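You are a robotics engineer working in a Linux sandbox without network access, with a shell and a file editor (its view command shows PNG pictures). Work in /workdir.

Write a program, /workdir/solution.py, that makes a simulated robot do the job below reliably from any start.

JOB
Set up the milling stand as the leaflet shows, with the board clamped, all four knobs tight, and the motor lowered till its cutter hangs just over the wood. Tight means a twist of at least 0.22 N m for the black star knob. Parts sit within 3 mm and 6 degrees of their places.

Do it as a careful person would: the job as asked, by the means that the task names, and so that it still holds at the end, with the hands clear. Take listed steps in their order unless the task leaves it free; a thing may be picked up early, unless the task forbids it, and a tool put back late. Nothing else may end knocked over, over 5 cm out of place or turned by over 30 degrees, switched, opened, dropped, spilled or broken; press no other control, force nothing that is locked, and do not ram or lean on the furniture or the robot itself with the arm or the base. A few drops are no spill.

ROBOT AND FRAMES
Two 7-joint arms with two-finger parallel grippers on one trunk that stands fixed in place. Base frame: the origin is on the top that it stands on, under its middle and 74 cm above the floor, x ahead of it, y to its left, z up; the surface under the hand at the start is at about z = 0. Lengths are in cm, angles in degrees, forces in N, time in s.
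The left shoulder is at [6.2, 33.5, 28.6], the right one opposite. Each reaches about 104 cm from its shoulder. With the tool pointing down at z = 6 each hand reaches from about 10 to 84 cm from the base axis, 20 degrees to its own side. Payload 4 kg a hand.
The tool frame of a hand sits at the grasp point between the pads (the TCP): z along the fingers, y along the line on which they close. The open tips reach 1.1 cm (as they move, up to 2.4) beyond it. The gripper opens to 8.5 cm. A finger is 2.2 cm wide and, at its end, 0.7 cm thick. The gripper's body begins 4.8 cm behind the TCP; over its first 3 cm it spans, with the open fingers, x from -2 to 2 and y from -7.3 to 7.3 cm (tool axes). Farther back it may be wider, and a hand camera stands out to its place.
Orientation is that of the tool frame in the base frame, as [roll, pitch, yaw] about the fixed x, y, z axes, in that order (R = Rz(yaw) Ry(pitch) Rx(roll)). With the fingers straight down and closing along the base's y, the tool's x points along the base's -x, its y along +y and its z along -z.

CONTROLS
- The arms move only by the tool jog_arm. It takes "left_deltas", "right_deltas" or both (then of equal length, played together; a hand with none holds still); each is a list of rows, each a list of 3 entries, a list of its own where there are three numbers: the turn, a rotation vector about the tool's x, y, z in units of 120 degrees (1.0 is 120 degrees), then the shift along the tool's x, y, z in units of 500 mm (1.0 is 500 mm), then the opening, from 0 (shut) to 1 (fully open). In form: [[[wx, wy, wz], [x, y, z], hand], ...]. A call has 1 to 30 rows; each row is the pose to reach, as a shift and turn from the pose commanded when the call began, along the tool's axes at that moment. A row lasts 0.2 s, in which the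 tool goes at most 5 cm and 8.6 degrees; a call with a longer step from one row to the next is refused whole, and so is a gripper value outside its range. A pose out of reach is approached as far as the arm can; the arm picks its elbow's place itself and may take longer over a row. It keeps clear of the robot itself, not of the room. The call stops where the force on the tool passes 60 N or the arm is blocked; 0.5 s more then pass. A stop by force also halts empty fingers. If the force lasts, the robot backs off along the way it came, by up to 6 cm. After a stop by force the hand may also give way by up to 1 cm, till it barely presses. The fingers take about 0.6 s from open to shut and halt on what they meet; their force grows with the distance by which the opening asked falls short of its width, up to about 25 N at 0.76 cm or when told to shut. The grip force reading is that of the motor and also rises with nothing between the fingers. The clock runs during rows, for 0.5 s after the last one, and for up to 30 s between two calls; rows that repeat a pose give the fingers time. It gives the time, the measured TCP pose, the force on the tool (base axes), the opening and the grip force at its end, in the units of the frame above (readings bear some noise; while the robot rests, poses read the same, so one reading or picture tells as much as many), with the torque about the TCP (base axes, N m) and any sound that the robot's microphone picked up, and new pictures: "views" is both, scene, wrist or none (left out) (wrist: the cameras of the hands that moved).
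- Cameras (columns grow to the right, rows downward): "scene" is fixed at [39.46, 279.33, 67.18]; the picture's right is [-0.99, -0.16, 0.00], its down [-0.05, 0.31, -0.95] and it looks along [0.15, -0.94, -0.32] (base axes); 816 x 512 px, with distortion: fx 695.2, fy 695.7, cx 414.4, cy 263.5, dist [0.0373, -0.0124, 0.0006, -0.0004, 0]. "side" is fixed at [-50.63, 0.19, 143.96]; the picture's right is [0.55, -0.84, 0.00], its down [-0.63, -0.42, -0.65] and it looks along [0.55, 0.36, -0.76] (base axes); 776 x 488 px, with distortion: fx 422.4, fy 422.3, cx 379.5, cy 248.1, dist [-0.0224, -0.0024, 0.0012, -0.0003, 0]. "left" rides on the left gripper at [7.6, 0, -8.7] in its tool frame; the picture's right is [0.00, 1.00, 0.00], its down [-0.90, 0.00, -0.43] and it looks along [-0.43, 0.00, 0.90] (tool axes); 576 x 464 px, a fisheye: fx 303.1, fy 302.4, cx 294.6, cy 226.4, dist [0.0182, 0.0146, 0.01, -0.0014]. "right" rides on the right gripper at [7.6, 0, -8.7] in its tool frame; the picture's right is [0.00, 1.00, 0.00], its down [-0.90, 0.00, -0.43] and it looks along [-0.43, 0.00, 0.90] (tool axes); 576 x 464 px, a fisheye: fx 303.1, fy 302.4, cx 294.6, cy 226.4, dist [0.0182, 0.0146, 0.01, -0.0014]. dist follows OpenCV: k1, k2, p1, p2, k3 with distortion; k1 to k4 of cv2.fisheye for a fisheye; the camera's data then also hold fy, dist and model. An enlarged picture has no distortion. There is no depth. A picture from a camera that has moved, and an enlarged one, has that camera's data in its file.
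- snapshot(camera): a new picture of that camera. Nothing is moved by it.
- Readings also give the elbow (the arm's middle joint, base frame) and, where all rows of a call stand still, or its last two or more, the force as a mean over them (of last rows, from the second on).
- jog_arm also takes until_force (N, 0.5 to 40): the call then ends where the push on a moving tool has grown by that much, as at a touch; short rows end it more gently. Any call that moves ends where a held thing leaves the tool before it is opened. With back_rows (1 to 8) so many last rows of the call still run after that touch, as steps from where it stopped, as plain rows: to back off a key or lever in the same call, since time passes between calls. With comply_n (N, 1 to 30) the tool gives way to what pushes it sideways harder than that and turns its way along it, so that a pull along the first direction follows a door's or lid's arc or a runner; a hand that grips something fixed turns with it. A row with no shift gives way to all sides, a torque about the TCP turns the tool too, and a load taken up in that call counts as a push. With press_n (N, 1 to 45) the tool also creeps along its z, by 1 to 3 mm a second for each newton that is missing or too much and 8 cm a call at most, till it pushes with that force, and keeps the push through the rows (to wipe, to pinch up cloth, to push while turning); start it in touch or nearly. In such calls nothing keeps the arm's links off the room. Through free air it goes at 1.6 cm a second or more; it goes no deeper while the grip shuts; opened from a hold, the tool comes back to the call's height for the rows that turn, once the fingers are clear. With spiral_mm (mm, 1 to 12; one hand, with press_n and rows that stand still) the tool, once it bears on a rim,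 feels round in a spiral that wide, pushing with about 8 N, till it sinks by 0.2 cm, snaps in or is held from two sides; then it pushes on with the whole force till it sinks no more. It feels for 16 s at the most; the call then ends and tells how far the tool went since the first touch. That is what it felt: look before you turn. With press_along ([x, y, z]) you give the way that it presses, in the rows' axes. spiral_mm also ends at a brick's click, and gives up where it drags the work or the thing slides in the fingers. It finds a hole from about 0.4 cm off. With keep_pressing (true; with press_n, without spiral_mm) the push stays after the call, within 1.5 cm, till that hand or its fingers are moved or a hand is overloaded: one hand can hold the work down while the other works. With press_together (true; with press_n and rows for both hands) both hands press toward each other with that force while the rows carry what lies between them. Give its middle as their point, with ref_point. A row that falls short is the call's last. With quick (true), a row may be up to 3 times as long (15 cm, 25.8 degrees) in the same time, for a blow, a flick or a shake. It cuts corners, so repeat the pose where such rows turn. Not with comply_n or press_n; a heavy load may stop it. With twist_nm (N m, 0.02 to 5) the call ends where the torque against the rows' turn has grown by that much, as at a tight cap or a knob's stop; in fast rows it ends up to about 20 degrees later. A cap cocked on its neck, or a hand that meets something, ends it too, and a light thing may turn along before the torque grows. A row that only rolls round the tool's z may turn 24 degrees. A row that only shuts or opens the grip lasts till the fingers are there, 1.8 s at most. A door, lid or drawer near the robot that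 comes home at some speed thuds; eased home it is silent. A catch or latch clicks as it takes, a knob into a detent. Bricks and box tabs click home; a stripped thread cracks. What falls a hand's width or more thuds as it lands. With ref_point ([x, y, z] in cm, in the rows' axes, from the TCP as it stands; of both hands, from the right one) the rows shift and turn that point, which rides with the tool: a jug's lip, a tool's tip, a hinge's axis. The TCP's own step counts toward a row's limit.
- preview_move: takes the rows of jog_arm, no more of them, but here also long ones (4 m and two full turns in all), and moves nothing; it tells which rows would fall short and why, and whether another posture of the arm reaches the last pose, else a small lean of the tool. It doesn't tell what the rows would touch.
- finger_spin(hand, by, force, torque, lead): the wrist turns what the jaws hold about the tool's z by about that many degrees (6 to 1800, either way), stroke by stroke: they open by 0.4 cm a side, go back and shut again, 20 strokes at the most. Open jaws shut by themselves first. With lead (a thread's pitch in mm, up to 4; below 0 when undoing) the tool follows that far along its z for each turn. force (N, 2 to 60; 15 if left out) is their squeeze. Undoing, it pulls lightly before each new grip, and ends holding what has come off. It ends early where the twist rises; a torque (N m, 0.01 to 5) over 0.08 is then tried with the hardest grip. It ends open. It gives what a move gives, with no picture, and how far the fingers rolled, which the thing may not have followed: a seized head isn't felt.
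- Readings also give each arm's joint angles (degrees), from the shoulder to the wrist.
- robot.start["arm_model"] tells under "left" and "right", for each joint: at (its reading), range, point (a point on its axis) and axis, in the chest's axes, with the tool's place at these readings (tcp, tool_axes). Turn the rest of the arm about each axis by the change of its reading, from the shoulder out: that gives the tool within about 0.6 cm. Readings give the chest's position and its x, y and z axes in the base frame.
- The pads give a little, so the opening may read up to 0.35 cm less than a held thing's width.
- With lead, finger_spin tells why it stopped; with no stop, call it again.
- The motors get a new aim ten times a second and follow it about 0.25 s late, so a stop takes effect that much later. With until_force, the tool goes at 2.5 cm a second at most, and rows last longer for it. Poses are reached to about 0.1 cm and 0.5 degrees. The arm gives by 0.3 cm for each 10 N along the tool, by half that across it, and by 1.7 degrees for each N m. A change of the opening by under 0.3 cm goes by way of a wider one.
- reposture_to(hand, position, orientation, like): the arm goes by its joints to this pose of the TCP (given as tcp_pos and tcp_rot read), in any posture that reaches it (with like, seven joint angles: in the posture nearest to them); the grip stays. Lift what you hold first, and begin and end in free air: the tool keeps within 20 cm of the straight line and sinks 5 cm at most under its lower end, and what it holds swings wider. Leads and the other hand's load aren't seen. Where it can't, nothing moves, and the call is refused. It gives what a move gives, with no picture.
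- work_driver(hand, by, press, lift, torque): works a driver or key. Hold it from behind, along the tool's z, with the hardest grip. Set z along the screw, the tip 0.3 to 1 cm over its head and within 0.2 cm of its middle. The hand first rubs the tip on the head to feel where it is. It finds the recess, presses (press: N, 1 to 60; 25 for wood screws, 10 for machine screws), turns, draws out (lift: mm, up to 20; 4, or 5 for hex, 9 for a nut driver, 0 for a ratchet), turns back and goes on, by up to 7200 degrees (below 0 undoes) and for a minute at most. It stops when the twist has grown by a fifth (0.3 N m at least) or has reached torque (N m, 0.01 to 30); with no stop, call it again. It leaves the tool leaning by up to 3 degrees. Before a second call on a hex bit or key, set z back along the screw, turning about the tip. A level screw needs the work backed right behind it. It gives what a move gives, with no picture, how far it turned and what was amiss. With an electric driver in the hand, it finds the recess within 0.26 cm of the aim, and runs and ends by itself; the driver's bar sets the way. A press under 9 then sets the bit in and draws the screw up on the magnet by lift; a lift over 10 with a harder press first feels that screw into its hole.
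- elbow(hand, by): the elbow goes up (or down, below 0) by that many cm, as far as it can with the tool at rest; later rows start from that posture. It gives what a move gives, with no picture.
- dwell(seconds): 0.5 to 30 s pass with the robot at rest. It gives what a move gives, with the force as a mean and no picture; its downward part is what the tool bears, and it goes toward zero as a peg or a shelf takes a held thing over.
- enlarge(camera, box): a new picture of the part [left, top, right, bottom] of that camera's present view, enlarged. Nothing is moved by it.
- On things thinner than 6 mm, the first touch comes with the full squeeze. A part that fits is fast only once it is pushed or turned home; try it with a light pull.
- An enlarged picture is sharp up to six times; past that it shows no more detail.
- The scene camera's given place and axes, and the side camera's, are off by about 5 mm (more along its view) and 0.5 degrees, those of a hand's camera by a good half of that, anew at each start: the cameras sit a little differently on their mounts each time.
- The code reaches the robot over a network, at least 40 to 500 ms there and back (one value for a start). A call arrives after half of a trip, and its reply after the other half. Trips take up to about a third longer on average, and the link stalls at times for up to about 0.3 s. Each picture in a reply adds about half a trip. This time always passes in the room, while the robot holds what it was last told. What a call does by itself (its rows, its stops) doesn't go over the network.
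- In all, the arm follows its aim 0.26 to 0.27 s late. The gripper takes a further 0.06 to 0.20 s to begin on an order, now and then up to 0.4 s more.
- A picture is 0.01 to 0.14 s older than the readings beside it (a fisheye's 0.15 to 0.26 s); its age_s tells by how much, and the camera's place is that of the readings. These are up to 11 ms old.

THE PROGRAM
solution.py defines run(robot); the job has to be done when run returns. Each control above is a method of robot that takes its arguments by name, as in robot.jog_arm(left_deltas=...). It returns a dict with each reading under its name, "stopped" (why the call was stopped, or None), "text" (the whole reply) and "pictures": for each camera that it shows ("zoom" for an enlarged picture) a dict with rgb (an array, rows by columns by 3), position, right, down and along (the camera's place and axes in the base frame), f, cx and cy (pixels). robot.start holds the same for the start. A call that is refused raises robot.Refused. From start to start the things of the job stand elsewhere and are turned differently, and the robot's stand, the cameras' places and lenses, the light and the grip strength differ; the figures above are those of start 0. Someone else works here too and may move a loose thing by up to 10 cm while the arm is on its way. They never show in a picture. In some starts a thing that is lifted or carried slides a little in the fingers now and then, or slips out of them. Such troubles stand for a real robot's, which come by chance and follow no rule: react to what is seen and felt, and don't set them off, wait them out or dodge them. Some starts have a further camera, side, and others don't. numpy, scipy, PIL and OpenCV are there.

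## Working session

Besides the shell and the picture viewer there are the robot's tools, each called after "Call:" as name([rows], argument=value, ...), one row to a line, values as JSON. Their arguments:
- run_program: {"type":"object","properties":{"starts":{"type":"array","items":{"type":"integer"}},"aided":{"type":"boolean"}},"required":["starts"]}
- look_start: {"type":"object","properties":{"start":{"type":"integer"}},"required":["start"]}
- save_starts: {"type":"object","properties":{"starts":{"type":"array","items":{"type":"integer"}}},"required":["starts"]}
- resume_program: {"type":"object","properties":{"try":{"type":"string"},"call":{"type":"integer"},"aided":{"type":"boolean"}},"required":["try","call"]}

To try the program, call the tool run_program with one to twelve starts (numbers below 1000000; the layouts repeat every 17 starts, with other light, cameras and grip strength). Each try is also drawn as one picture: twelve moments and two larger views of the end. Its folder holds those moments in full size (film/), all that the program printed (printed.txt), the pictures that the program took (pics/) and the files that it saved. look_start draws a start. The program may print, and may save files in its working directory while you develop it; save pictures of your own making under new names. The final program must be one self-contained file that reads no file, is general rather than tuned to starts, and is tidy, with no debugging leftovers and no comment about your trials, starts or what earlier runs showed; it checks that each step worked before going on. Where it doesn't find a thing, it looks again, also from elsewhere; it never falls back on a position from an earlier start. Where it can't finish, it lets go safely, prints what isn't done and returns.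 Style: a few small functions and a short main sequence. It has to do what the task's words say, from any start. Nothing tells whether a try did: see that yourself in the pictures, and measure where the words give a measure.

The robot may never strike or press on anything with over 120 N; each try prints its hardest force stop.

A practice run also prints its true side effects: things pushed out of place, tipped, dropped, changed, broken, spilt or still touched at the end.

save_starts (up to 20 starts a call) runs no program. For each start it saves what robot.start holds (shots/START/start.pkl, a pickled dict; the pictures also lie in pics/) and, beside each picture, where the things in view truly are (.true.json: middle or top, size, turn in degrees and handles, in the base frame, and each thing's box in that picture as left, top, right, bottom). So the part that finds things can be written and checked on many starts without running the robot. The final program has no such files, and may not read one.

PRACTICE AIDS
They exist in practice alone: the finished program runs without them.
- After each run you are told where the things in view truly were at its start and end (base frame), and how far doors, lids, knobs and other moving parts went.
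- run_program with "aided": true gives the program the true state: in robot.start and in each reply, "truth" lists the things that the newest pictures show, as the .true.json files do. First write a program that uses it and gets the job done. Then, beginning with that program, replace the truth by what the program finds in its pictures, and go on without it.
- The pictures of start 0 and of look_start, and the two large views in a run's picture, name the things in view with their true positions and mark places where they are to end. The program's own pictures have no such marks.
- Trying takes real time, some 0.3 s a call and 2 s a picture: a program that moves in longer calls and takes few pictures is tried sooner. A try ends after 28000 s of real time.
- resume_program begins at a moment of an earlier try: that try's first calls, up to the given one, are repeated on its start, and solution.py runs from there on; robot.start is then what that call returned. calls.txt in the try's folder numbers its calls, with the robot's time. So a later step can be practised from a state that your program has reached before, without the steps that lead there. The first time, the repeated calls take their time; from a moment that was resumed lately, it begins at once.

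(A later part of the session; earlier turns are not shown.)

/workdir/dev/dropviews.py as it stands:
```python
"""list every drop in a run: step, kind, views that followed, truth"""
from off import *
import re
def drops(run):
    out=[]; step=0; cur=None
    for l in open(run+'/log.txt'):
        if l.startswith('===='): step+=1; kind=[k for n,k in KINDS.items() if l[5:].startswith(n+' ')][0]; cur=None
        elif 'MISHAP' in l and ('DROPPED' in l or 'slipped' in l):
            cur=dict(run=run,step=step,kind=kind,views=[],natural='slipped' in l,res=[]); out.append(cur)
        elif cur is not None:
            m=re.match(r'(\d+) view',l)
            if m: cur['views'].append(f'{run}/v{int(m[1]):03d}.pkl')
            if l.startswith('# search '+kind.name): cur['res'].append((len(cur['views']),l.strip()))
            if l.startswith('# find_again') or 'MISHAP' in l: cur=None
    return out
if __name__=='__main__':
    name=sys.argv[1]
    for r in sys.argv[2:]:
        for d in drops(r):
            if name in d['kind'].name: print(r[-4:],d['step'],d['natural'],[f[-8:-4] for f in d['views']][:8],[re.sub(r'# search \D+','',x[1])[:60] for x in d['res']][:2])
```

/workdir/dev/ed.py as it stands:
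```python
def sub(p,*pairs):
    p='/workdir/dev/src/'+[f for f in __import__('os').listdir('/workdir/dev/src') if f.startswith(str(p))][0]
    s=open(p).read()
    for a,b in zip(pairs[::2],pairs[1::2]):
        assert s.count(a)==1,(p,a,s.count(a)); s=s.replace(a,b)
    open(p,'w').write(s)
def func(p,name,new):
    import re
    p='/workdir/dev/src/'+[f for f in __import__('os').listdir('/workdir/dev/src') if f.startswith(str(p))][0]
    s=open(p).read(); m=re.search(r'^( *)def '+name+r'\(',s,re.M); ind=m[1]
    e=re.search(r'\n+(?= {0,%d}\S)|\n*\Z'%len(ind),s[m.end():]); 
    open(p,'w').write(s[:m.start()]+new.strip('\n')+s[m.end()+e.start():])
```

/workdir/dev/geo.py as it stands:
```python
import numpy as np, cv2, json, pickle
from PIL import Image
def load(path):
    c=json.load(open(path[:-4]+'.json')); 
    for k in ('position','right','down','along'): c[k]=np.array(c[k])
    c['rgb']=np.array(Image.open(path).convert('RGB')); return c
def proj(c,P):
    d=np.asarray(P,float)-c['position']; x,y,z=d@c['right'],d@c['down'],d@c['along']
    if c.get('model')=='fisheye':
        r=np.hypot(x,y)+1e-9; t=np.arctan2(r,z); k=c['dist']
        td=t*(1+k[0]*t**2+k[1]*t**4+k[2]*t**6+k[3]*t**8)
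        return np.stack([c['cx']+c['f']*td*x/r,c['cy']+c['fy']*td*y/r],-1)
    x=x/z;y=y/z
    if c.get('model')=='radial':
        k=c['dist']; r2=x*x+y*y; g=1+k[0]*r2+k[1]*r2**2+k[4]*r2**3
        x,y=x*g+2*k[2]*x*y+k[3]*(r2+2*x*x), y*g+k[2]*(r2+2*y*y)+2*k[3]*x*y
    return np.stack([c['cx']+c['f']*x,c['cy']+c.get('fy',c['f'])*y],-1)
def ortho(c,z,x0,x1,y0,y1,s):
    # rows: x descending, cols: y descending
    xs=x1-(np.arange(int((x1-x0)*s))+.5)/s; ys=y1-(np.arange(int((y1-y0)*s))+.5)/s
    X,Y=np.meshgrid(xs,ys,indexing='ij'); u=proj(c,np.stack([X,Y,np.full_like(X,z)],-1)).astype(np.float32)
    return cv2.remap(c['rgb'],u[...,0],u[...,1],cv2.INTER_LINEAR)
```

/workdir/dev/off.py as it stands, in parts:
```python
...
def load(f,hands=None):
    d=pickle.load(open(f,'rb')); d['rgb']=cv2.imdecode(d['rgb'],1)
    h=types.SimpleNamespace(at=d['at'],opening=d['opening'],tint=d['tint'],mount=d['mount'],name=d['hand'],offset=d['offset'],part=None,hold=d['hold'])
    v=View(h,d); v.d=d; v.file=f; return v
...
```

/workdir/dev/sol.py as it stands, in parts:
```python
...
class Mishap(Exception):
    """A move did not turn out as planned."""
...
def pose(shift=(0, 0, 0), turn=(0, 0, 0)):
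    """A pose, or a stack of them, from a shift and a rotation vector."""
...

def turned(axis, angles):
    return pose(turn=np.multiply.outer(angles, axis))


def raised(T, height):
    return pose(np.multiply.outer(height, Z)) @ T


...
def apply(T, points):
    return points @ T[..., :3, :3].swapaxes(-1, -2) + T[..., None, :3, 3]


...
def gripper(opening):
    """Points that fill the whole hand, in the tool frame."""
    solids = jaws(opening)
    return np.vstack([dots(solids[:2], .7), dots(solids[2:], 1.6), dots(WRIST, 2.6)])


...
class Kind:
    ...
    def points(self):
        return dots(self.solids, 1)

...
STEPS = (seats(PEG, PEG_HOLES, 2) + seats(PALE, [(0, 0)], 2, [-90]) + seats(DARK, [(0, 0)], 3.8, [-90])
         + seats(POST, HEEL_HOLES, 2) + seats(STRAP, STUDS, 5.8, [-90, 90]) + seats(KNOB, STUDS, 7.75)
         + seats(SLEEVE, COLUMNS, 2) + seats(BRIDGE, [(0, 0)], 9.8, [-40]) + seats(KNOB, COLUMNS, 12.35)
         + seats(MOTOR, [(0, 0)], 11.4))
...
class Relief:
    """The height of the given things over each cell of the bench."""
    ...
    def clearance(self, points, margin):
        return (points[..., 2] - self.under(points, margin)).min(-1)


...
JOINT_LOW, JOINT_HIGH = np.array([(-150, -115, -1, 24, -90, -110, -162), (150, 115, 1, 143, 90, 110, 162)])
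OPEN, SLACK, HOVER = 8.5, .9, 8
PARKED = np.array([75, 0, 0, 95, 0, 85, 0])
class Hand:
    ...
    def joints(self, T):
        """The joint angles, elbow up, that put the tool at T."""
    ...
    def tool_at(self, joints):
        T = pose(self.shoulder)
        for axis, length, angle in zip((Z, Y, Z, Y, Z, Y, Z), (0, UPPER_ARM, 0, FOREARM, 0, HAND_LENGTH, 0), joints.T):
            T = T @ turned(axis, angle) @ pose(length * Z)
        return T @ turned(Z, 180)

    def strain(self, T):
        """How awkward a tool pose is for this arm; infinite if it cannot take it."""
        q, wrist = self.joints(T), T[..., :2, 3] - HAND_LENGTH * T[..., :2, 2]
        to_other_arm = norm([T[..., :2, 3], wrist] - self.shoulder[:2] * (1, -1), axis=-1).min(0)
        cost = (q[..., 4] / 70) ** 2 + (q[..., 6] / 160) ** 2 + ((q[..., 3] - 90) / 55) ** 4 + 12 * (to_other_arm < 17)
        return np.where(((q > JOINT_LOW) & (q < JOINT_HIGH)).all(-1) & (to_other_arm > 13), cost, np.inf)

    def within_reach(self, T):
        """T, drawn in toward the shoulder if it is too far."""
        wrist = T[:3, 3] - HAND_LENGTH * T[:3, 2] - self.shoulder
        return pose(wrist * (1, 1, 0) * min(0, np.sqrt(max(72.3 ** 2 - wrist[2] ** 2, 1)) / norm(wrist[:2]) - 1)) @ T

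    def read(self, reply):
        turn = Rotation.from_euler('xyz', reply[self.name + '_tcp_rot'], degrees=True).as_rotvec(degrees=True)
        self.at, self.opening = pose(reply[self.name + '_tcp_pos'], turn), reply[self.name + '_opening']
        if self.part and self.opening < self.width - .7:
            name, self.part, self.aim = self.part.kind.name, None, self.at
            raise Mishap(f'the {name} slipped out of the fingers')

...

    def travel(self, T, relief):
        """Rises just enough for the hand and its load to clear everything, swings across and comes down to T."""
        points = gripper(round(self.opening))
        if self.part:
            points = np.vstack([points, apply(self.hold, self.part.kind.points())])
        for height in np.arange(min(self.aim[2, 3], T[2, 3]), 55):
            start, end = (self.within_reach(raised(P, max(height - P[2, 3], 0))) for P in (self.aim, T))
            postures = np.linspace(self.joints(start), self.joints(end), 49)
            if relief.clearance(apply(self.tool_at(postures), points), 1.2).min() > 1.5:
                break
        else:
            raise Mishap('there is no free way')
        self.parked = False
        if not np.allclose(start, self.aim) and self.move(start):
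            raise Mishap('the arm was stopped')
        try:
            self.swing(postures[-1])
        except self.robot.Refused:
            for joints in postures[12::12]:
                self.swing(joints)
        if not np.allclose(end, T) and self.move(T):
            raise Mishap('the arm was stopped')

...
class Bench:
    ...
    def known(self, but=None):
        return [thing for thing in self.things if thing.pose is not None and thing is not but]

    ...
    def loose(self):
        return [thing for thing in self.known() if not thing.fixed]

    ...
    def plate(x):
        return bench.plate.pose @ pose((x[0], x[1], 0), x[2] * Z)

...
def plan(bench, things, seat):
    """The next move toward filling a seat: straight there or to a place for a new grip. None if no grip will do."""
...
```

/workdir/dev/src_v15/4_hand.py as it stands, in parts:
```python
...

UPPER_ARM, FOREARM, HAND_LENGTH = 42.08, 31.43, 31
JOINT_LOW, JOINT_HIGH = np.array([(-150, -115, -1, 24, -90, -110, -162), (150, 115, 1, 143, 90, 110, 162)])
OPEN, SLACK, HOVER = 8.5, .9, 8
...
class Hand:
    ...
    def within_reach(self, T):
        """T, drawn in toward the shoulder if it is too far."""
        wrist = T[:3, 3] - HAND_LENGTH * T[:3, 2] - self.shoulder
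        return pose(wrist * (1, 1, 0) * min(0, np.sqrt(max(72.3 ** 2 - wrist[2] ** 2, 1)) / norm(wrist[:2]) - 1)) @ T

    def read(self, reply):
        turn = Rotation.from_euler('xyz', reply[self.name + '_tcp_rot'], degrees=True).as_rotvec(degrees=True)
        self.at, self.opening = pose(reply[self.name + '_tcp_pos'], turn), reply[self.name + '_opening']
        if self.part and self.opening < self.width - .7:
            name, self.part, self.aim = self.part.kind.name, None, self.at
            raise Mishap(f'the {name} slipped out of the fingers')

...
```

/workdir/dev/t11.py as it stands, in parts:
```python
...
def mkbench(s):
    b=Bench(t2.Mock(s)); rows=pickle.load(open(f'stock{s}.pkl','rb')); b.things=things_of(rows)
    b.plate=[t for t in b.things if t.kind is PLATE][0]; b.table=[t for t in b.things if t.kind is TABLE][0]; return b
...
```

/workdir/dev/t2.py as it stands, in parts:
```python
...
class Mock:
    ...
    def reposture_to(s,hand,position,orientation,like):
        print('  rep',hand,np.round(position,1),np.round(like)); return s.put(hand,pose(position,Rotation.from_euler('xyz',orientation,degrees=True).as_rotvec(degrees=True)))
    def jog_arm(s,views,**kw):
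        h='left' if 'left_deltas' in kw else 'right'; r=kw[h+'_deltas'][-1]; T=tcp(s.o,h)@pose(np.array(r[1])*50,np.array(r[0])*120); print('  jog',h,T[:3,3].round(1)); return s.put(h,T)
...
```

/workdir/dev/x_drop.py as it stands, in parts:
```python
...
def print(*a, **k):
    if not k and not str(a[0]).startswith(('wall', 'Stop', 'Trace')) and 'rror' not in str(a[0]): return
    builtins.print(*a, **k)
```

```bash
cd /workdir/dev && cp -r src src_v16 && cat ev.py t16.py; cat mkset.py | head -60; ls ../runs | tail -15
```

```text
"""evaluate search on the drop set: ev.py pattern [nviews...]"""
from off import *
import re
S=pickle.load(open('dropset.pkl','rb'))
def seat_of(o,known): return known[1].pose@STEPS[int(re.sub(r'\D','',o['id'].split('_')[-1]))-1][1]
def setup(o,n):
    vs=[load(f) for f in o['views'][:n]]; return vs,[t for t in things_of(vs[-1].d['things']) if t.kind.colours]
def judge(o,m):
    kind=KINDS[o['kind']]
    if m.pose is None: return 'none'
    mid=Thing(kind,m.pose).middle(); ln=lean(m.pose); s=f'{m.score:.2f}/{ln:.0f}'
    if not o['truth']: return s+f' {mid.round(1).tolist()}'
    t=min(o['truth'],key=lambda t:norm(mid-t['centre'])); e=norm(mid-t['centre']); d=abs(ln-t['tilt'])
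    if kind.likes[-1,2,2]<0: d=min(d,abs(180-ln-t['tilt']))
    return s+(' ok' if e<.4 and d<8 else f' e{e:.1f} t{t["tilt"]}')
def one(a):
    o,ns=a; out=[]; s=o['id'][4:]+' '+o['kind'].split()[-1][:4]
    for n in ns:
        vs,known=setup(o,n); t0=time.process_time(); m=search(KINDS[o['kind']],vs,known,[seat_of(o,known),pose(np.r_[o['spot'][:2],Relief(known).under(o['spot'])])]); out.append(m)
        s+=f' | {judge(o,m)} {time.process_time()-t0:.0f}s'
    return o['id'],s,out
if __name__=='__main__':
    from multiprocessing import Pool
    ns=[int(a) for a in sys.argv[2:]] or [2,5]; res=[]
    sel=[o for o in S if re.search(sys.argv[1],o['id']+' '+o['kind']) and o['id'].startswith('015')]
    for o,(i,s,out) in zip(sel,Pool(2).imap(one,[(o,ns) for o in sel])):
        res.append((o,ns,out))
        if s.count(' ok')<len(ns) or out[-1].score<.55: print(s,flush=True)
    print(len(res),'cases'); pickle.dump(res,open('ev.pkl','wb'))
from off import *
import t2
def bench_at(f,extra=()):
    d=pickle.load(open(f,'rb')); b=Bench(t2.Mock(0)); b.things=things_of(d['things'])+list(extra); b.table,b.plate=b.things[:2]; return b
def why(b,thing,T):
    kind, relief = thing.kind, Relief(b.known(thing) + [Thing(thing.kind, T)])
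    grips, widths, grip_costs = map(np.array, zip(*kind.grips()))
    tools = product(T, kind.likes, grips); W=np.resize(widths,len(tools)); tilt=180-lean(tools)
    live=(tilt<66)&(tools[:,2,3]>1); print('tilt ok',live.sum())
    ok=np.array([np.isfinite(h.strain(tools)+h.strain(raised(tools,HOVER))) for h in b.hands])&live; print('reach',ok.sum(1))
    for width in set(widths):
        tips = (fingertip(width) - fingertip(width + SLACK)) * Z; o=ok&(W==width)
        for nm,points,margin,height in (('fing',dots(jaws(width+SLACK)[:2], .7) + tips,.2,.15),('grip',gripper(width + SLACK) + tips,.2,.15),('hover',gripper(OPEN), .8, 1 - HOVER)):
            idx=np.flatnonzero(o.any(0)); o[:,idx]&=relief.clearance(apply(tools[idx],points),margin)>=height; print(nm,o.sum(1),[sorted(set(tilt[r].round().tolist())) for r in o])
if __name__=='__main__':
    b=bench_at(sorted(glob.glob('../runs/014_start16/v*.pkl'))[-1]); k=[t for t in b.loose() if t.kind is KNOB]; print([t.pose[:3,3].round(1) for t in k]); why(b,k[0],k[0].pose)
    print([(t.kind.name,t.pose[:2,3].round(1).tolist()) for t in b.known() if norm(t.pose[:2,3]-k[0].pose[:2,3])<20])
    p=Thing(PEG,pose((29.59,-13.82,0),139*Z)@pose(2*Z)@PEG.rests[1]); b=bench_at(sorted(glob.glob('../runs/014_start21/v*.pkl'))[-1],[p]); why(b,p,p.pose)
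    why(b,p,b.plate.pose@STEPS[1][1])
    for g in PEG.grips():print(round(180-lean(g.tool)),g.tool[:3,3].round(1),end=';') if g.tool[1,1]>0 else 0
from dropviews import *
out=[]
for r in sorted(glob.glob('../runs/01[2-5]_start*')):
    if not glob.glob(r+'/v*.pkl'): continue
    try: ds=drops(r)
    except Exception as e: print(r,e); continue
    for d in ds:
        if len(d['views'])<2: continue
        kind=d['kind']; ps=[pickle.load(open(f,'rb')) for f in d['views'][:6]]
        known=[t for t in things_of(ps[0]['things']) if t.kind.colours]
        c=[t for p in ps for t in p['truth'] or [] if t['name'].endswith(kind.name)]
        c=[t for t in c if all(norm(k.middle()-t['centre'])>.8 for k in known if k.kind is kind)]
        uniq=[]
        for t in c[::-1]:
            if all(norm(np.subtract(t['centre'],u['centre']))>1 for u in uniq): uniq.append(t)
        out.append(dict(id=f"{r.split('/')[-1].replace('_start','_')}_{d['step']}"+'n'*d['natural'],kind=kind.name,views=d['views'],truth=uniq,spot=ps[0]['at'][:3,3]))
pickle.dump(out,open('dropset.pkl','wb'))
from collections import Counter
print(len(out),Counter((o['kind'],len(o['truth'])) for o in out))
print([o['id'] for o in out if o['id'].endswith('n')])
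014_start26
014_start27
014_start28
015_start1003
015_start1004
015_start1005
015_start1006
015_start1007
015_start1008
015_start1009
015_start1010
015_start1011
015_start1012
015_start1013
015_start1014
```

```bash
cd /workdir/dev && cat t2.py t11.py mc2.py; cat steps.py; cat lint.py
```

```text
from off import *
class Mock:
    class Refused(Exception): pass
    def __init__(s,n):
        s.start=pickle.load(open(f'/workdir/shots/{n}/start.pkl','rb')); s.o=dict(s.start,stopped=None); s.n=0
    def put(s,h,T):
        s.o[h+'_tcp_pos']=list(T[:3,3]); s.o[h+'_tcp_rot']=list(Rotation.from_matrix(T[:3,:3]).as_euler('xyz',degrees=True)); return dict(s.o)
    def reposture_to(s,hand,position,orientation,like):
        print('  rep',hand,np.round(position,1),np.round(like)); return s.put(hand,pose(position,Rotation.from_euler('xyz',orientation,degrees=True).as_rotvec(degrees=True)))
    def jog_arm(s,views,**kw):
        h='left' if 'left_deltas' in kw else 'right'; r=kw[h+'_deltas'][-1]; T=tcp(s.o,h)@pose(np.array(r[1])*50,np.array(r[0])*120); print('  jog',h,T[:3,3].round(1)); return s.put(h,T)
if __name__=='__main__':
    Hand.look=lambda *a:None
    for n,y in((0,20),(3,-20)):
        b=Bench(Mock(n)); h=b.hands[0]
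        for h in b.hands: print((h.tool_at(np.array(b.robot.start[h.name+'_joint angles'])*h.signs)-h.at)[:3].round(2).ravel())
        b.view_of((30,5),30,0,b.hands[:1]); b.plate.pose=pose((30.5,y,0))
        for h in b.hands:
            for height, heading in ((29, -85), (21, 0), (25, 85)): b.view_of(b.plate.middle(), height, heading, [h], 50)
            for x in (42,22): b.view_of((x,y+36*h.side),27,0,[h])
from off import *
import t2
from multiprocessing import Pool
def mkbench(s):
    b=Bench(t2.Mock(s)); rows=pickle.load(open(f'stock{s}.pkl','rb')); b.things=things_of(rows)
    b.plate=[t for t in b.things if t.kind is PLATE][0]; b.table=[t for t in b.things if t.kind is TABLE][0]; return b
def one(s):
    b=mkbench(s); out=[]; t0=time.process_time()
    for kind,seat in STEPS:
        seat=b.plate.pose@seat; things=[t for t in b.loose() if t.kind is kind]; txt=''
        if not things: out.append(kind.name+' MISSING'); continue
        for _ in range(4):
            try: m=plan(b,things,seat); d=m.to_seat
            except AttributeError: txt+=' INF'; m=types.SimpleNamespace(thing=things[0]); m.thing.pose=seat; break
            tool=m.thing.pose@m.like@m.grip.tool
            txt+=f" {m.hand.name[0]}{m.cost:.0f}"+(f"/t{180-lean(tool):.0f}" if lean(tool)<178 else '')+('' if d else f' via {m.target[:2,3].round()}')
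            m.thing.pose=m.target; things=[m.thing] if m.thing.kind is kind else things
            if d: break
        m.thing.fixed=True; out.append(kind.name.split()[-1][:4]+txt)
    return f'{s} y{b.plate.pose[1,3]:.0f} ({time.process_time()-t0:.0f}s): '+'; '.join(out)
if __name__=='__main__':
    for r in Pool(2).imap(one,[int(a) for a in sys.argv[1:]] or range(1,13)): print(r,flush=True)
from mc import *
def one(n):
    b,th,seat,s,i,k,loc=sample_drop(n); c,_=options(b,th,th.pose); T=th.pose
    near=[(t.kind.name[-5:],(t.middle()-th.middle())[:2].round(1).tolist()) for t in b.known(th) if norm((t.middle()-th.middle())[:2])<9]
    txt=f"#{n} {th.kind.name} rest{k} rel {loc[:2].round(1)} hd{head(T):.0f} picks {np.isfinite(c).sum(1)} "
    txt+=finish(b,[th],seat,th.kind)[1]
    return txt+f' {near}'
if __name__=='__main__':
    for r in Pool(2).imap(one,list(map(int,sys.argv[1:]))): print(r,flush=True)
import sys,re
for f in sys.argv[1:]:
    print('#####',f); out=''; t0=0; t=0
    for l in open(f+'/log.txt'):
        l=l.rstrip()
        m=re.match(r'\d+ (\d+)s',l)
        if m: t=int(m[1])
        if l.startswith('===='):
            print(out,f'[{t-t0}s]'); t0=t; out=l.split('->')[0][5:].split()[-2][:4]+' '+l.split('->')[0][5:].split()[-1][:4]+':'
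        elif l.startswith('# plan_drag'): out+=' DRAG'
        elif l.startswith('# plan NONE'): pass
        elif l.startswith('# search') and t0:
            m=re.search(r'(\d\.\d\d) (?:None|.*lean (\S+) (?:err \[(.*?)\].*tilt (\d+))?)',l); out+=f" S{m[1][1:] if m[1]<'1' else m[1]}"+(f"/{float(m[2]):.0f}" if m[2] else '')+(f"(e{10*sum(float(a)**2 for a in m[3].split(','))**.5:.0f}t{m[4]})" if m[3] else '')
        elif l.startswith('# plan'):
            m=re.search(r'(left|right) cost (\S+) tilt (\S+).* to (\S+)',l); out+=f" {m[1][0].upper()}{m[3]}{'' if m[4]=='seat' else '>stage'}"
        elif l.startswith('# in_hand'):
            m=re.search(r'seen-hold \[(.*?)\] rot\(tool\) \[(.*?)\].*?(?:err \[(.*?)\].*tilt (\d+))?( hd|$)',l)
            g=lambda s,k:' '.join(str(round(float(a)*k)) for a in s.replace(',',' ').split()) if s else ''
            out+=f" <{g(m[1],10)}/{g(m[2],1)} e {g(m[3],10)} t{m[4]}>"
        elif 'first touch' in l:
            m=re.search(r'first touch: \[(.*?)\]',l); out+=' SP['+' '.join(str(round(float(a)*10)) for a in m[1].split(','))+']'
        elif 'press_n' in l: out+=' PRESS'
        elif ' fin ' in l: out+=' spin'
        elif 'MISHAP' in l: out+=' !'+' '.join(l.split()[-3:])+'!'
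        elif 'REFUSED' in l: out+=' REFUSED'
    print(out,f'[{t-t0}s]')
import ast,sys,builtins,symtable
src=open(sys.argv[1]).read(); top=symtable.symtable(src,'x','exec')
defined={s.get_name() for s in top.get_symbols() if s.is_assigned() or s.is_imported() or s.is_namespace()}|set(dir(builtins)); used=set()
def walk(t):
    for s in t.get_symbols():
        if s.is_referenced() and (s.is_global() or t is top):
            used.add(s.get_name())
            if s.get_name() not in defined: print('undefined',s.get_name(),'in',t.get_name())
        if t.get_type()=='function' and s.is_local() and not s.is_referenced() and not s.is_parameter() and s.get_name()!='_' and not any(s.get_name() in [x.get_name() for x in c.get_symbols()] for c in t.get_children()): print('unused',s.get_name(),'in',t.get_name())
    for c in t.get_children(): walk(c)
walk(top)
if len(sys.argv)>2:
    print('never used:',defined-set(dir(builtins))-used); print('long lines:',[i+1 for i,l in enumerate(src.split('\n')) if len(l)>120])
```

```bash
cd /workdir/dev && export OMP_NUM_THREADS=1 OPENBLAS_NUM_THREADS=1 && python3 - <<'E'
import pickle
s=pickle.load(open('/workdir/shots/1/start.pkl','rb'))
for j in s['arm_model']['left']['joints'] if 'joints' in s['arm_model']['left'] else s['arm_model']['left']: print(j)
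E
cat mc.py off.py; grep -h REFUSED ../runs/01[45]*/log.txt | cut -c1-330 | head -12; grep -h "no free way" ../runs/01[45]*/log.txt | wc -l
```

```text
at
range
point
axis
slides
tcp
tool_axes
from off import *
import t2,collections
from multiprocessing import Pool
from t11 import mkbench
def finish(b,things,seat,kind):
    txt=''
    for _ in range(8):
        m=plan(b,things,seat)
        if m is None:
            try: h,tool,shift=plan_drag(b,things[0])
            except Mishap: return False,txt+' INF'
            things[0].pose=pose(shift*(.5 if 1<lean(things[0].pose)<179 else .9))@things[0].pose; txt+=f' drag{shift[:2].round()}t{180-lean(tool):.0f}'
            T=things[0].pose; things[0].pose=raised(T,-Relief(b.known(things[0])).clearance(apply(T,kind.points()),0)); continue
        tool=m.thing.pose@m.like@m.grip.tool; t2_=m.target@m.grip.tool
        txt+=f" {m.hand.name[0]}{180-lean(tool):.0f}>{180-lean(t2_):.0f}"+('' if m.thing in things else '('+m.thing.kind.name[-4:]+')')
        m.thing.pose=m.target; things=[m.thing] if m.thing in things else things
        if kind is KNOB and 70<lean(m.target)<80: m.thing.pose=m.target@turned(X,0); R=m.target[:3,2]; m.thing.pose=pose((*m.target[:2,3],0),(np.degrees(np.arctan2(R[1],R[0]))+90)*Z)@KNOB.rests[1]
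        if m.to_seat: return True,txt
    return False,txt+' LOOP'
def state(s,i):
    b=mkbench(s)
    for kind,seat in STEPS[:i]:
        t=[t for t in b.loose() if t.kind is kind][0]; t.pose=b.plate.pose@seat; t.fixed=True
        if kind is KNOB: t.pose=raised(t.pose,-.75)
    return b
def sample_drop(n):
    r=np.random.default_rng(n); s=r.integers(1,13); i=r.integers(len(STEPS)); b=state(s,i); kind,seat=STEPS[i]; seat=b.plate.pose@seat
    th=[t for t in b.loose() if t.kind is kind][0]; rel=Relief(b.known(th)); a=th.pose[:2,3]
    P={PEG:[0,.85,.1,.05],POST:[0,1,0],KNOB:[.4,.2,.05,.35],SLEEVE:[.1,.9],STRAP:[.93,.07],PALE:[.95,.05],DARK:[.85,.05,.1],BRIDGE:[1],MOTOR:[0,.9,.1]}[kind]
    k=r.choice(len(P),p=P)
    for _ in range(3000):
        xy=a+(seat[:2,3]-a)*r.random()+r.normal(0,8,2); z=float(rel.under(xy)); T=pose((*xy,z),r.uniform(0,360)*Z)@kind.rests[k]
        pts=apply(T,kind.points()); u=rel.under(pts); loc=apply(inv(b.plate.pose),np.array([[*xy,0]]))[0]
        if np.ptp(u)<.05 and z<6 and abs(loc[1])<60 and -35<loc[0]<30: break
    else: return None
    th.pose=T; return b,th,seat,s,i,k,loc
def one(n):
    c=sample_drop(n)
    if c is None: return n,None
    b,th,seat,s,i,k,loc=c; t0=time.process_time(); T=th.pose; ok,txt=finish(b,[th],seat,th.kind)
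    return n,(th.kind.name,int(k),ok,f"#{n} L{s} step{i} at {T[:3,3].round(1)} rel {loc[:2].round(1)} hd{head(T):.0f}{txt} {time.process_time()-t0:.0f}s")
if __name__=='__main__':
    a=sys.argv[1:]; ns=range(*map(int,a[0].split(':'))) if ':' in a[0] else list(map(int,a)); st=collections.defaultdict(list)
    for n,r in Pool(2).imap(one,ns):
        if r: st[r[:2]].append(r)
    for k in sorted(st):
        print(k,sum(r[2] for r in st[k]),'/',len(st[k]),[r[3].split(' hd')[1].split(' ',1)[1] for r in st[k] if r[2]][:4])
        for r in st[k]:
            if not r[2]: print('     ',r[3])
import sys,glob,types,time,pickle,json
sys.path.insert(0,'/workdir/dev')
import geo
from PIL import Image
src=''.join(open(f).read() for f in sorted(glob.glob('/workdir/dev/src/*.py')))
open('/workdir/dev/sol.py','w').write(src)
from sol import *
import sol
def tcp(o,n): return pose(o[n+'_tcp_pos'],Rotation.from_euler('xyz',o[n+'_tcp_rot'],degrees=True).as_rotvec(degrees=True))
def undist(c,f=300):
    v,u=np.mgrid[:576,:576]; P=c['position']+((u-288)/f)[...,None]*c['right']+((v-288)/f)[...,None]*c['down']+c['along']
    m=(geo.proj(c,P)-.5).astype(np.float32); d=dict(c,f=f,cx=288.5,cy=288.5); d['rgb']=cv2.remap(c['rgb'],m,None,cv2.INTER_CUBIC); return d
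def tint(rgb):
    c=chroma(cv2.GaussianBlur(rgb,(0,0),2)); return np.median(c[(c.sum(-1)<-.17)&(c[...,0]<-.04)],0)-COLOURS['table']
def fake(pic,at,opening,t=None,mount=np.eye(4)):
    h=types.SimpleNamespace(at=at,opening=opening,tint=tint(pic['rgb']) if t is None else t,mount=mount); return View(h,pic)
PAL=dict(table=(0,90,0),grey=(200,200,200),paper=(255,255,170),pale=(220,170,80),dark=(120,60,30),orange=(255,120,0),red=(255,0,0),blue=(0,0,255),black=(0,0,0))
def classes(v):
    im=np.zeros(v.rgb.shape,np.uint8)
    for k,m in v.colours.items(): im[m]=PAL[k]
    return im
def overlay(v,things,im=None,jaw=True):
    im=v.rgb.astype(np.uint8) if im is None else im
    if jaw:
        c,_=cv2.findContours(v.cover(v.jaws,.12).astype(np.uint8),cv2.RETR_LIST,cv2.CHAIN_APPROX_NONE); cv2.drawContours(im,c,-1,(0,255,255),1)
    for t in things:
        if t.pose is None: continue
        T=inv(v.camera())@t.pose
        if apply(T,np.vstack(t.kind.solids))[:,2].min()<1: continue
        for u in v.project(apply(T,outline(v,t.kind,T)[0])): cv2.circle(im,tuple(int(a*16) for a in u),10,(255,0,255),-1,cv2.LINE_AA,4)
    return im
def save(ims,cols=3,out='/workdir/pics/a.jpg',size=None):
    ims=[np.ascontiguousarray(i[::-1,::-1]) for i in ims]
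    if size: ims=[cv2.resize(i,(size,size),interpolation=cv2.INTER_AREA) for i in ims]
    ims=ims+[ims[0]*0]*(-len(ims)%cols)
    Image.fromarray(np.vstack([np.hstack(ims[i:i+cols]) for i in range(0,len(ims),cols)])).save(out,quality=90)
def start_view(s,n):
    st=pickle.load(open(f'/workdir/shots/{s}/start.pkl','rb'))
    return fake(undist(geo.load(f'/workdir/shots/{s}/pics/000_{n}.png')),tcp(st,n),8.5)
def head(T): return np.degrees(np.arctan2(T[1,0],T[0,0]))
def load(f,hands=None):
    d=pickle.load(open(f,'rb')); d['rgb']=cv2.imdecode(d['rgb'],1)
    h=types.SimpleNamespace(at=d['at'],opening=d['opening'],tint=d['tint'],mount=d['mount'],name=d['hand'],offset=d['offset'],part=None,hold=d['hold'])
    v=View(h,d); v.d=d; v.file=f; return v
def load_run(dirn):
    vs=[load(f) for f in sorted(glob.glob(dirn+'/v*.pkl'))]
    last={v.hand.name:v for v in vs}
    for v in vs: v.hand.mount=last[v.hand.name].d['mount']
    return vs
def truths(vs):
    out=[]
    for v in vs:
        for t in v.d['truth'] or []:
            if not any(o['name']==t['name'] and norm(np.subtract(o['centre'],t['centre']))<1 for o in out): out.append(t)
    return out
def terr(thing,tr):
    c=[t for t in tr if t['name'].endswith(thing.kind.name)]
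    if not c or thing.pose is None: return None
    m=thing.middle(); t=min(c,key=lambda t:norm(t['centre']-m))
    if norm(t['centre']-m)>3: return None
    e=thing.kind.every if thing.kind.every>15 else 1e-9
    return (m-t['centre']).round(2), round((head(thing.pose)-t['yaw']+e/2)%e-e/2,1)
def bench_of(s,vs):
    import t2
    b=Bench(t2.Mock(s%17)); b.plate.pose=[p for n,p,f in vs[-1].d['things'] if n=='base plate'][0]
    b.table.pose=b.plate.pose; b.things.append(Thing(FITTINGS,b.plate.pose,True))
    if b.unseen in b.things: b.things.remove(b.unseen)
    return b
KINDS={k.name:k for k in vars(sol).values() if isinstance(k,Kind)}
def debug_panels(kind,T,views,known,size=240,n=3):
    th=Thing(kind,T); ims=best_views({v:v.evidence(kind,known) for v in views},th.middle(),n); rel=Relief(known); out=[]
    for v,im in ims.items():
        u=v.pixels(th.middle()[None])[0]; r=max(kind.size*.8*v.focal/norm(v.camera()[:3,3]-th.middle()),25); k=size/2/r
        M=np.array([[k,0,size/2-k*u[0]],[0,k,size/2-k*u[1]]])
        a=cv2.warpAffine(v.rgb,M,(size,size)).clip(0,255).astype(np.uint8); e=cv2.warpAffine(np.nan_to_num(im[...,3],nan=-2),M,(size,size),flags=0,borderValue=-2)
        e=np.array([(0,0,90),(0,0,0),(110,110,110),(255,255,255)],np.uint8)[(e+2).astype(int)]
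        f,votes=edges(v,im,kind,T,.5,rel); Tc=inv(v.camera())@T
        for p in v.project(apply(Tc,outline(v,kind,Tc)[0])):
            for q in(a,e): cv2.circle(q,tuple((M@np.r_[p,1]).round().astype(int).tolist()),1,(255,0,255),-1)
        for p in f[:,5:7]: cv2.circle(a,tuple((M@np.r_[p,1]).round().astype(int).tolist()),1,(0,255,0),-1)
        cv2.putText(a,f'{votes[:,0].sum():.0f}/{votes[:,1].sum():.0f}',(3,15),0,.5,(255,255,0)); out+=[a,e]
    return np.hstack(out+[out[0]*0]*(2*n-len(out)))
def things_of(rows): return [Thing(KINDS[n],p,f) for n,p,f in rows if p is not None and n in KINDS]
def tpose(kind,t): return pose(t['centre'],t['yaw']*Z)@pose(-kind.middle)
237 reposture_to REFUSED it found no way there; nothing moved {'position': [19.9, -32.9, 23.9], 'like': [78.0, 59.7, 0.0, 21.0, -0.0, 99.3, 8.7], 'orientation': [180.0, 0.0, -86.8]}
126 reposture_to REFUSED it found no way there; nothing moved {'position': [34.5, 16.6, 19.0], 'like': [-7.9, 24.0, 0.0, 122.2, -46.3, 64.3, -34.6], 'orientation': [-180.0, 45.0, 74.9]}
323 reposture_to REFUSED it found no way there; nothing moved {'position': [24.9, 35.4, 38.5], 'like': [71.9, 48.3, -0.0, 21.0, -6.1, 91.5, 16.9], 'orientation': [180.0, -20.0, 90.0]}
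629 reposture_to REFUSED it found no way there; nothing moved {'position': [31.3, 37.4, 14.2], 'like': [-35.4, 48.2, 0.0, 100.7, -21.1, 88.8, -12.4], 'orientation': [-180.0, 60.0, 59.9]}
630 reposture_to REFUSED it found no way there; nothing moved {'position': [41.5, 56.5, 13.5], 'like': [-55.5, 24.9, 0.0, 126.2, -67.3, 33.8, 80.1], 'orientation': [154.0, -22.4, 40.0]}
870 reposture_to REFUSED it found no way there; nothing moved {'position': [54.2, -31.4, 17.9], 'like': [63.9, 52.4, 0.0, 79.4, -77.7, -29.6, 57.4], 'orientation': [-180.0, -60.0, -30.0]}
181 reposture_to REFUSED it found no way there; nothing moved {'position': [28.2, 14.2, 35.0], 'like': [35.9, 29.2, 0.0, 76.2, -4.7, 119.3, -6.4], 'orientation': [-180.0, 45.0, -30.0]}
185 reposture_to REFUSED it found no way there; nothing moved {'position': [28.2, 14.2, 35.0], 'like': [35.9, 29.2, 0.0, 76.2, -4.7, 119.3, -6.4], 'orientation': [-180.0, 45.0, -30.0]}
535 reposture_to REFUSED it found no way there; nothing moved {'position': [30.4, 2.4, 22.2], 'like': [67.0, 55.4, 0.0, 62.5, 22.6, 118.0, 23.1], 'orientation': [180.0, 60.0, -90.0]}
536 reposture_to REFUSED it found no way there; nothing moved {'position': [43.9, 26.2, 19.8], 'like': [-6.0, 16.9, 0.0, 112.4, -25.8, 52.8, 63.5], 'orientation': [166.5, -15.3, -39.6]}
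759 reposture_to REFUSED it found no way there; nothing moved {'position': [53.7, -26.0, 23.6], 'like': [61.8, 42.0, 0.0, 89.5, -76.1, -28.1, 57.1], 'orientation': [-180.0, -60.0, -30.0]}
89 reposture_to REFUSED it found no way there; nothing moved {'position': [44.1, 28.7, 48.3], 'like': [14.9, 45.8, 0.0, 21.0, 25.5, 154.9, 34.1], 'orientation': [180.0, 45.0, -29.9]}
26
```

```bash
cd /workdir/dev && python3 - <<'E'
import pickle
s=pickle.load(open('/workdir/shots/1/start.pkl','rb'))
print(s['arm_model']['left']['range'])
E
python3 - <<'E'
from ed import *
sub(1,'''def turned(axis, angles):''','''def shift_and_turn(T):
    return T[..., :3, 3], Rotation.from_matrix(T[..., :3, :3]).as_rotvec(degrees=True)


def turned(axis, angles):''')
sub(4,'''        wrist = T[:3, 3] - HAND_LENGTH * T[:3, 2] - self.shoulder
        return pose(wrist * (1, 1, 0) * min(0, np.sqrt(max(72.3 ** 2 - wrist[2] ** 2, 1)) / norm(wrist[:2]) - 1)) @ T
''','''        wrist = T[..., :3, 3] - HAND_LENGTH * T[..., :3, 2] - self.shoulder
        share = np.sqrt(np.maximum(REACH ** 2 - wrist[..., 2:] ** 2, 1)) / norm(wrist[..., :2], axis=-1, keepdims=True)
        return pose(wrist * (1, 1, 0) * np.minimum(share - 1, 0)) @ T
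''','UPPER_ARM, FOREARM, HAND_LENGTH = 42.08, 31.43, 31','UPPER_ARM, FOREARM, HAND_LENGTH, REACH = 42.08, 31.43, 31, 72.3')
func(4,'move','''
    def jog(self, shifts, turns, **options):
        rows = [[list(turn / 120), list(shift / 50), self.asked / OPEN] for shift, turn in zip(shifts, turns)]
        reply = self.robot.jog_arm(**{self.name + '_deltas': rows}, views='none', **options)
        self.read(reply)
        return bool(reply['stopped'])

    def move(self, T=None, opening=None, rest=0, **options):
        """Goes in a straight line; tells whether something stopped the tool on its way."""
        T, self.asked = self.aim if T is None else T, self.asked if opening is None else min(opening, OPEN)
        shift, turn = shift_and_turn(inv(self.aim) @ T)
        count = int(max(norm(shift) / 3, norm(turn) / 6)) + 1
        parts = np.minimum(np.arange(1, count + rest + 1) / count, 1)[:, None]
        stopped = self.jog(parts * shift, parts * turn, **options)
        if stopped and 'until_force' in options:
            part = np.clip((inv(self.aim) @ self.at)[:3, 3] @ shift / (shift @ shift), 0, 1)
            self.aim = self.aim @ pose(shift * part, turn * part)
        else:
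            stopped |= norm((T - self.at)[:3, 3]) > 1
            self.aim = self.at if stopped or 'press_n' in options else T
        return stopped

    def follow(self, way):
        """Goes straight to the first of some poses that lie close together, and on through the others."""
        stopped = not np.allclose(way[0], self.aim) and self.move(way[0])
        rows = way[np.r_[np.unique(lengths(way) // 2.5, return_index=True)[1][1:], -1]]
        for some in np.array_split(rows, len(rows) // 20 + 1) if len(way) > 1 else ():
            stopped = stopped or self.jog(*shift_and_turn(inv(self.aim) @ some)) or norm((some[-1] - self.at)[:3, 3]) > 1
            self.aim = self.at if stopped else some[-1]
        if stopped:
            raise Mishap('the arm was stopped')
''')
E
grep -n "def swing" -A 45 src/4_hand.py | head -5
```

```text
[[-175.0, 175.0], [-126.0, 126.0], [-175.0, 175.0], [2.0, 145.0], [-175.0, 175.0], [-117.0, 117.0], [-175.0, 175.0]]
94:    def swing(self, joints):
95-        """Goes to a posture by the joints."""
96-        T = self.tool_at(joints)
97-        reply = self.robot.reposture_to(hand=self.name, position=list(T[:3, 3]), like=list(joints * self.signs),
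98-                                        orientation=list(Rotation.from_matrix(T[:3, :3]).as_euler('xyz', degrees=True)))
```

```bash
cd /workdir/dev && export OMP_NUM_THREADS=1 OPENBLAS_NUM_THREADS=1 && python3 - <<'E'
from ed import *
sub(1,'''def turned(axis, angles):''','''def lengths(way):
    """How far each of a row of poses is from the first, with two degrees counted as one cm."""
    shifts, turns = shift_and_turn(inv(way[:-1]) @ way[1:])
    return np.r_[0, np.maximum(norm(shifts, axis=1), norm(turns, axis=1) / 2).cumsum()]


def turned(axis, angles):''')
func(4,'follow','''
    def go(self, T):
        if not np.allclose(T, self.aim) and self.move(T):
            raise Mishap('the arm was stopped')
''')
func(4,'swing','''
    def swing(self, T, relief):
        """Rises just enough to clear everything, and goes by the joints to a pose over T. Tells whether it could."""
        for height in np.arange(min(self.aim[2, 3], T[2, 3]), 45):
            start, end = (self.within_reach(raised(P, max(height - P[2, 3], 0))) for P in (self.aim, T))
            postures = np.linspace(self.joints(start), self.joints(end), 49)
            if self.clearance(self.tool_at(postures), relief).min() > HEADROOM and abs(postures[:, 5]).max() < 115:
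                break
        else:
            return False
        self.go(start)
        try:
            reply = self.robot.reposture_to(
                hand=self.name, position=list(end[:3, 3]), like=list(postures[-1] * self.signs),
                orientation=list(Rotation.from_matrix(end[:3, :3]).as_euler('xyz', degrees=True)))
        except self.robot.Refused:
            return False
        self.read(reply)
        self.aim = self.at if reply['stopped'] else end
        if reply['stopped']:
            raise Mishap('the arm was stopped')
        return True

    def low_way(self, T, relief):
        """Poses that lead to one over T, as low as the things allow, between the joints' arc and the straight line."""
        arc, ways = self.tool_at(np.linspace(self.joints(self.aim), self.joints(T), 200)), []
        for share in (0, .5, 1, -.5, 1.5):
            way = pose((np.linspace(self.aim, T, 200) - arc)[:, :3, 3] * (share, share, 1)) @ arc
            lift, along = np.maximum(HEADROOM - self.clearance(way, relief), 0), lengths(way)
            way = self.within_reach(raised(way, (lift - abs(along - along[:, None])).max(1)))
            if self.clearance(way, relief).min() > HEADROOM / 2:
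                effort = abs(np.diff(self.joints(way), axis=0)).sum() / 60 + np.isinf(self.strain(way)).sum()
                ways.append((way[:, 2, 3].mean() + effort, way))
        if not ways:
            raise Mishap('there is no free way')
        return min(ways, key=lambda row: row[0])[1]

    def glide(self, way):
        """Goes straight to the first of a row of poses, and on through the others."""
        self.go(way[0])
        rows = way[np.r_[np.unique(lengths(way) // 2.5, return_index=True)[1][1:], -1]]
        for some in np.array_split(rows, len(rows) // 20 + 1):
            stopped = self.jog(*shift_and_turn(inv(self.aim) @ some)) or norm((some[-1] - self.at)[:3, 3]) > 1
            self.aim = self.at if stopped else some[-1]
            if stopped:
                raise Mishap('the arm was stopped')
''')
func(4,'travel','''
    def travel(self, T, relief):
        """Goes to T over all that is in the way. A load is carried low."""
        self.parked = False
        if self.part or not self.swing(T, relief):
            self.glide(self.low_way(T, relief))
        self.go(T)
''')
sub(4,'''    def read(self, reply):''','''    def clearance(self, way, relief):
        """How far the hand and its load are above the things near them, at each pose."""
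        load = [apply(self.hold, self.part.kind.points())] if self.part else []
        return relief.clearance(apply(way, np.vstack([gripper(round(self.opening)), *load])), 1.2)

    def read(self, reply):''','OPEN, SLACK, HOVER = 8.5, .9, 8','OPEN, SLACK, HOVER, HEADROOM = 8.5, .9, 8, 1.5','REACH = 42.08, 31.43, 31, 72.3','REACH = 42.08, 31.43, 31, 71.85')
E
cat > t40.py <<'E'
from mc import *
def carry_test(b,m):
    h=m.hand; tool=m.thing.pose@m.like@m.grip.tool; k=m.thing.kind
    h.aim=h.at=raised(tool,min(k.lead,2.5)); h.part=m.thing; h.hold=inv(m.grip.tool); h.opening=m.grip.width; old=m.thing.pose; m.thing.pose=None
    T=raised(m.target@m.grip.tool,k.lead+2 if m.to_seat else min(k.lead,6)+1.5); rel=Relief(b.known()); t0=time.process_time()
    try:
        w=h.low_way(T,rel); bad=np.isinf(h.strain(w)).sum(); P=apply(w@h.hold,k.points()); drop=rel.clearance(P,0)
        txt=f'{drop.mean():.0f}/{drop.max():.0f}'+(f' BAD{bad} {h.joints(w).min(0).round()} {h.joints(w).max(0).round()}' if bad else '')+(' JUMP' if abs(np.diff(h.joints(w),axis=0)).max()>10 else '')+(' STEP' if np.diff(lengths(w)).max()>1.7 else '')
    except Mishap: txt='NOWAY'
    h.part=None; m.thing.pose=old; return txt
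def lay(s):
    b=mkbench(s); out=[]
    for kind,seat in STEPS:
        seat=b.plate.pose@seat; things=[t for t in b.loose() if t.kind is kind]; txt=''
        for _ in range(4):
            m=plan(b,things,seat); txt+=' '+carry_test(b,m)
            m.thing.pose=m.target; things=[m.thing]
            if m.to_seat: break
        m.thing.fixed=True; out.append(kind.name.split()[-1][:2]+txt)
    return f'{s}: '+'; '.join(out)
if __name__=='__main__':
    for r in Pool(2).imap(lay,range(1,13)): print(r,flush=True)
E
time python3 t40.py
```

```text
1: pe 4/9; pe 2/5; pe 4/11; pe 6/13; bo 4/8; bo 4/8; po 3/8; po 3/4; cl 4/8; cl 5/7; kn 3/7; kn 5/8; sl 7/12; sl 7/12; br 5/8; kn 5/11; kn 5/11; mo 5/11
2: pe 3/8; pe 2/5; pe 3/7; pe 4/10; bo 4/8; bo 2/5; po 3/8; po 3/4; cl 3/7; cl 4/7; kn 3/6; kn 4/10; sl 6/12; sl 6/12; br 3/8; kn 5/11; kn 2/4 8/13; mo 5/8
3: pe 3/6; pe 2/4; pe 2/4; pe 2/4; bo 3/8; bo 7/12; po 3/8; po 2/4; cl 3/5; cl 4/8; kn 3/6; kn 5/7; sl 6/12; sl 8/12; br 3/8; kn 3/11; kn 3/11 6/12; mo 5/8
4: pe 2/4; pe 2/4; pe 2/4; pe 4/12; bo 3/8; bo 6/12; po 3/8; po 3/5; cl 3/6; cl 4/8; kn 2/7 3/6; kn 5/10 3/6; sl 6/12; sl 7/12; br 4/8; kn 7/13 5/11; kn 4/11 5/11; mo 5/11
5: pe 2/6; pe 2/5; pe 2/5; pe 3/6; bo 4/8; bo 4/8; po 3/8; po 3/5; cl 3/7; cl 4/7; kn 3/7; kn 3/6; sl 7/12; sl 7/12; br 3/8; kn 6/11; kn 4/8; mo 5/8
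6: pe 3/4; pe 2/4; pe 3/5; pe 3/9; bo 3/8; bo 7/13; po 3/8; po 2/4; cl 5/12; cl 4/8; kn 3/7; kn 5/12; sl 6/12; sl 7/12; br 3/10; kn 4/11 5/11; kn 6/16 6/11; mo 5/8
7: pe 2/6; pe 2/4; pe 3/6; pe 4/10; bo 3/8; bo 7/12; po 3/8; po 2/4; cl 3/5; cl 5/8; kn 3/7; kn 5/12; sl 6/12; sl 8/12; br 3/10; kn 5/12 5/11; kn 5/11 5/11; mo 5/11
8: pe 2/6; pe 2/5; pe 2/5; pe 4/6; bo 4/8; bo 4/8; po 3/8; po 3/5; cl 3/6; cl 4/8; kn 4/6; kn 4/8; sl 6/12; sl 7/12; br 3/10; kn 5/11; kn 6/11; mo 5/9
9: pe 2/6; pe 2/4; pe 3/6; pe 2/4; bo 4/8; bo 3/6; po 4/9; po 3/4; cl 3/5; cl 4/7; kn 3/7; kn 2/4; sl 6/12; sl 7/12; br 3/10; kn 5/11; kn 4/8; mo 5/9
10: pe 3/5; pe 2/4; pe 2/4; pe 2/4; bo 3/8; bo 6/12; po 2/8; po 2/5; cl 3/5; cl 4/8; kn 4/6; kn 5/12; sl 7/12; sl 7/12; br 3/10; kn 4/13 5/11; kn 6/14 5/11; mo 5/8
11: pe 3/6; pe 2/4; pe 2/4; pe 2/4; bo 4/8; bo 4/8; po 2/8; po 3/4; cl 4/7; cl 4/7; kn 3/8; kn 4/8; sl 6/12; sl 7/12; br 5/17; kn 5/11; kn 5/7 5/11; mo 5/9
12: pe 2/4; pe 2/4; pe 2/4; pe 2/4; bo 4/8; bo 6/11; po 2/8; po 3/5; cl 3/6; cl 4/7; kn 3/6; kn 4/10; sl 6/12; sl 7/12; br 5/17; kn 5/11; kn 5/10 7/11; mo 5/8
real	3m42.207s
user	6m21.780s
sys	0m29.358s
```

```bash
cd /workdir/dev && export OMP_NUM_THREADS=1 OPENBLAS_NUM_THREADS=1 && time timeout 570 python3 ev.py '.' 5 | tail -40; cp ev.pkl evall.pkl
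```

```text
1003_12n knob | 0.76/180 [31.3, -4.1, 1.2] 11s
1003_12 knob | 0.99/180 [31.9, -6.2, 1.2] 3s
1004_1 peg | 0.08/162 e4.0 t90 9s
1004_7 post | 0.48/50 e2.0 t90 12s
1004_11 knob | 1.20/180 [36.3, 6.0, 3.2] 3s
1006_4 peg | 0.30/90 ok 12s
1006_7 post | 0.46/0 e1.4 t0 15s
1006_9 clam | 0.13/85 e0.6 t128 5s
1006_11 knob | 0.92/58 [33.6, -36.1, 3.5] 4s
1006_12 knob | 0.19/87 e24.3 t90 14s
1007_11 knob | 0.82/53 [47.5, -10.5, 1.4] 4s
1007_12 knob | 0.85/0 [25.6, 14.4, 1.2] 4s
1008_11 knob | 0.68/58 [32.6, -8.7, 1.5] 14s
1008_16n knob | 0.47/50 [27.8, -2.9, 1.4] 19s
1009_7 post | 0.49/0 ok 15s
1009_8 post | 0.27/88 e59.4 t90 15s
1009_11 knob | 0.83/58 [33.6, -43.0, 1.5] 3s
1009_12 knob | 0.52/58 [37.9, -15.8, 3.5] 14s
1009_15 brid | 0.03/0 e21.5 t0 2s
1010_9 clam | 0.90/0 e57.0 t9 2s
1010_12 knob | 1.14/180 [38.7, -20.6, 3.2] 8s
1010_17 knob | 0.98/180 e16.2 t0 5s
1011_12 knob | 0.63/0 [29.0, -2.1, 1.2] 14s
1011_16 knob | 1.11/180 [17.4, -2.8, 1.2] 5s
1011_18 moto | 0.51/94 ok 19s
1012_11 knob | 0.69/58 [30.8, -4.9, 1.5] 15s
1012_12n knob | 0.78/58 e26.8 t90 3s
1013_1 peg | 0.49/90 ok 11s
1013_12 knob | 0.44/58 [34.9, -4.8, 3.5] 12s
1014_11 knob | 0.79/52 [38.9, -20.9, 1.2] 3s
1014_12 knob | 0.73/52 e4.5 t90 12s
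144 cases
real	8m17.939s
user	15m33.484s
sys	0m35.181s
```

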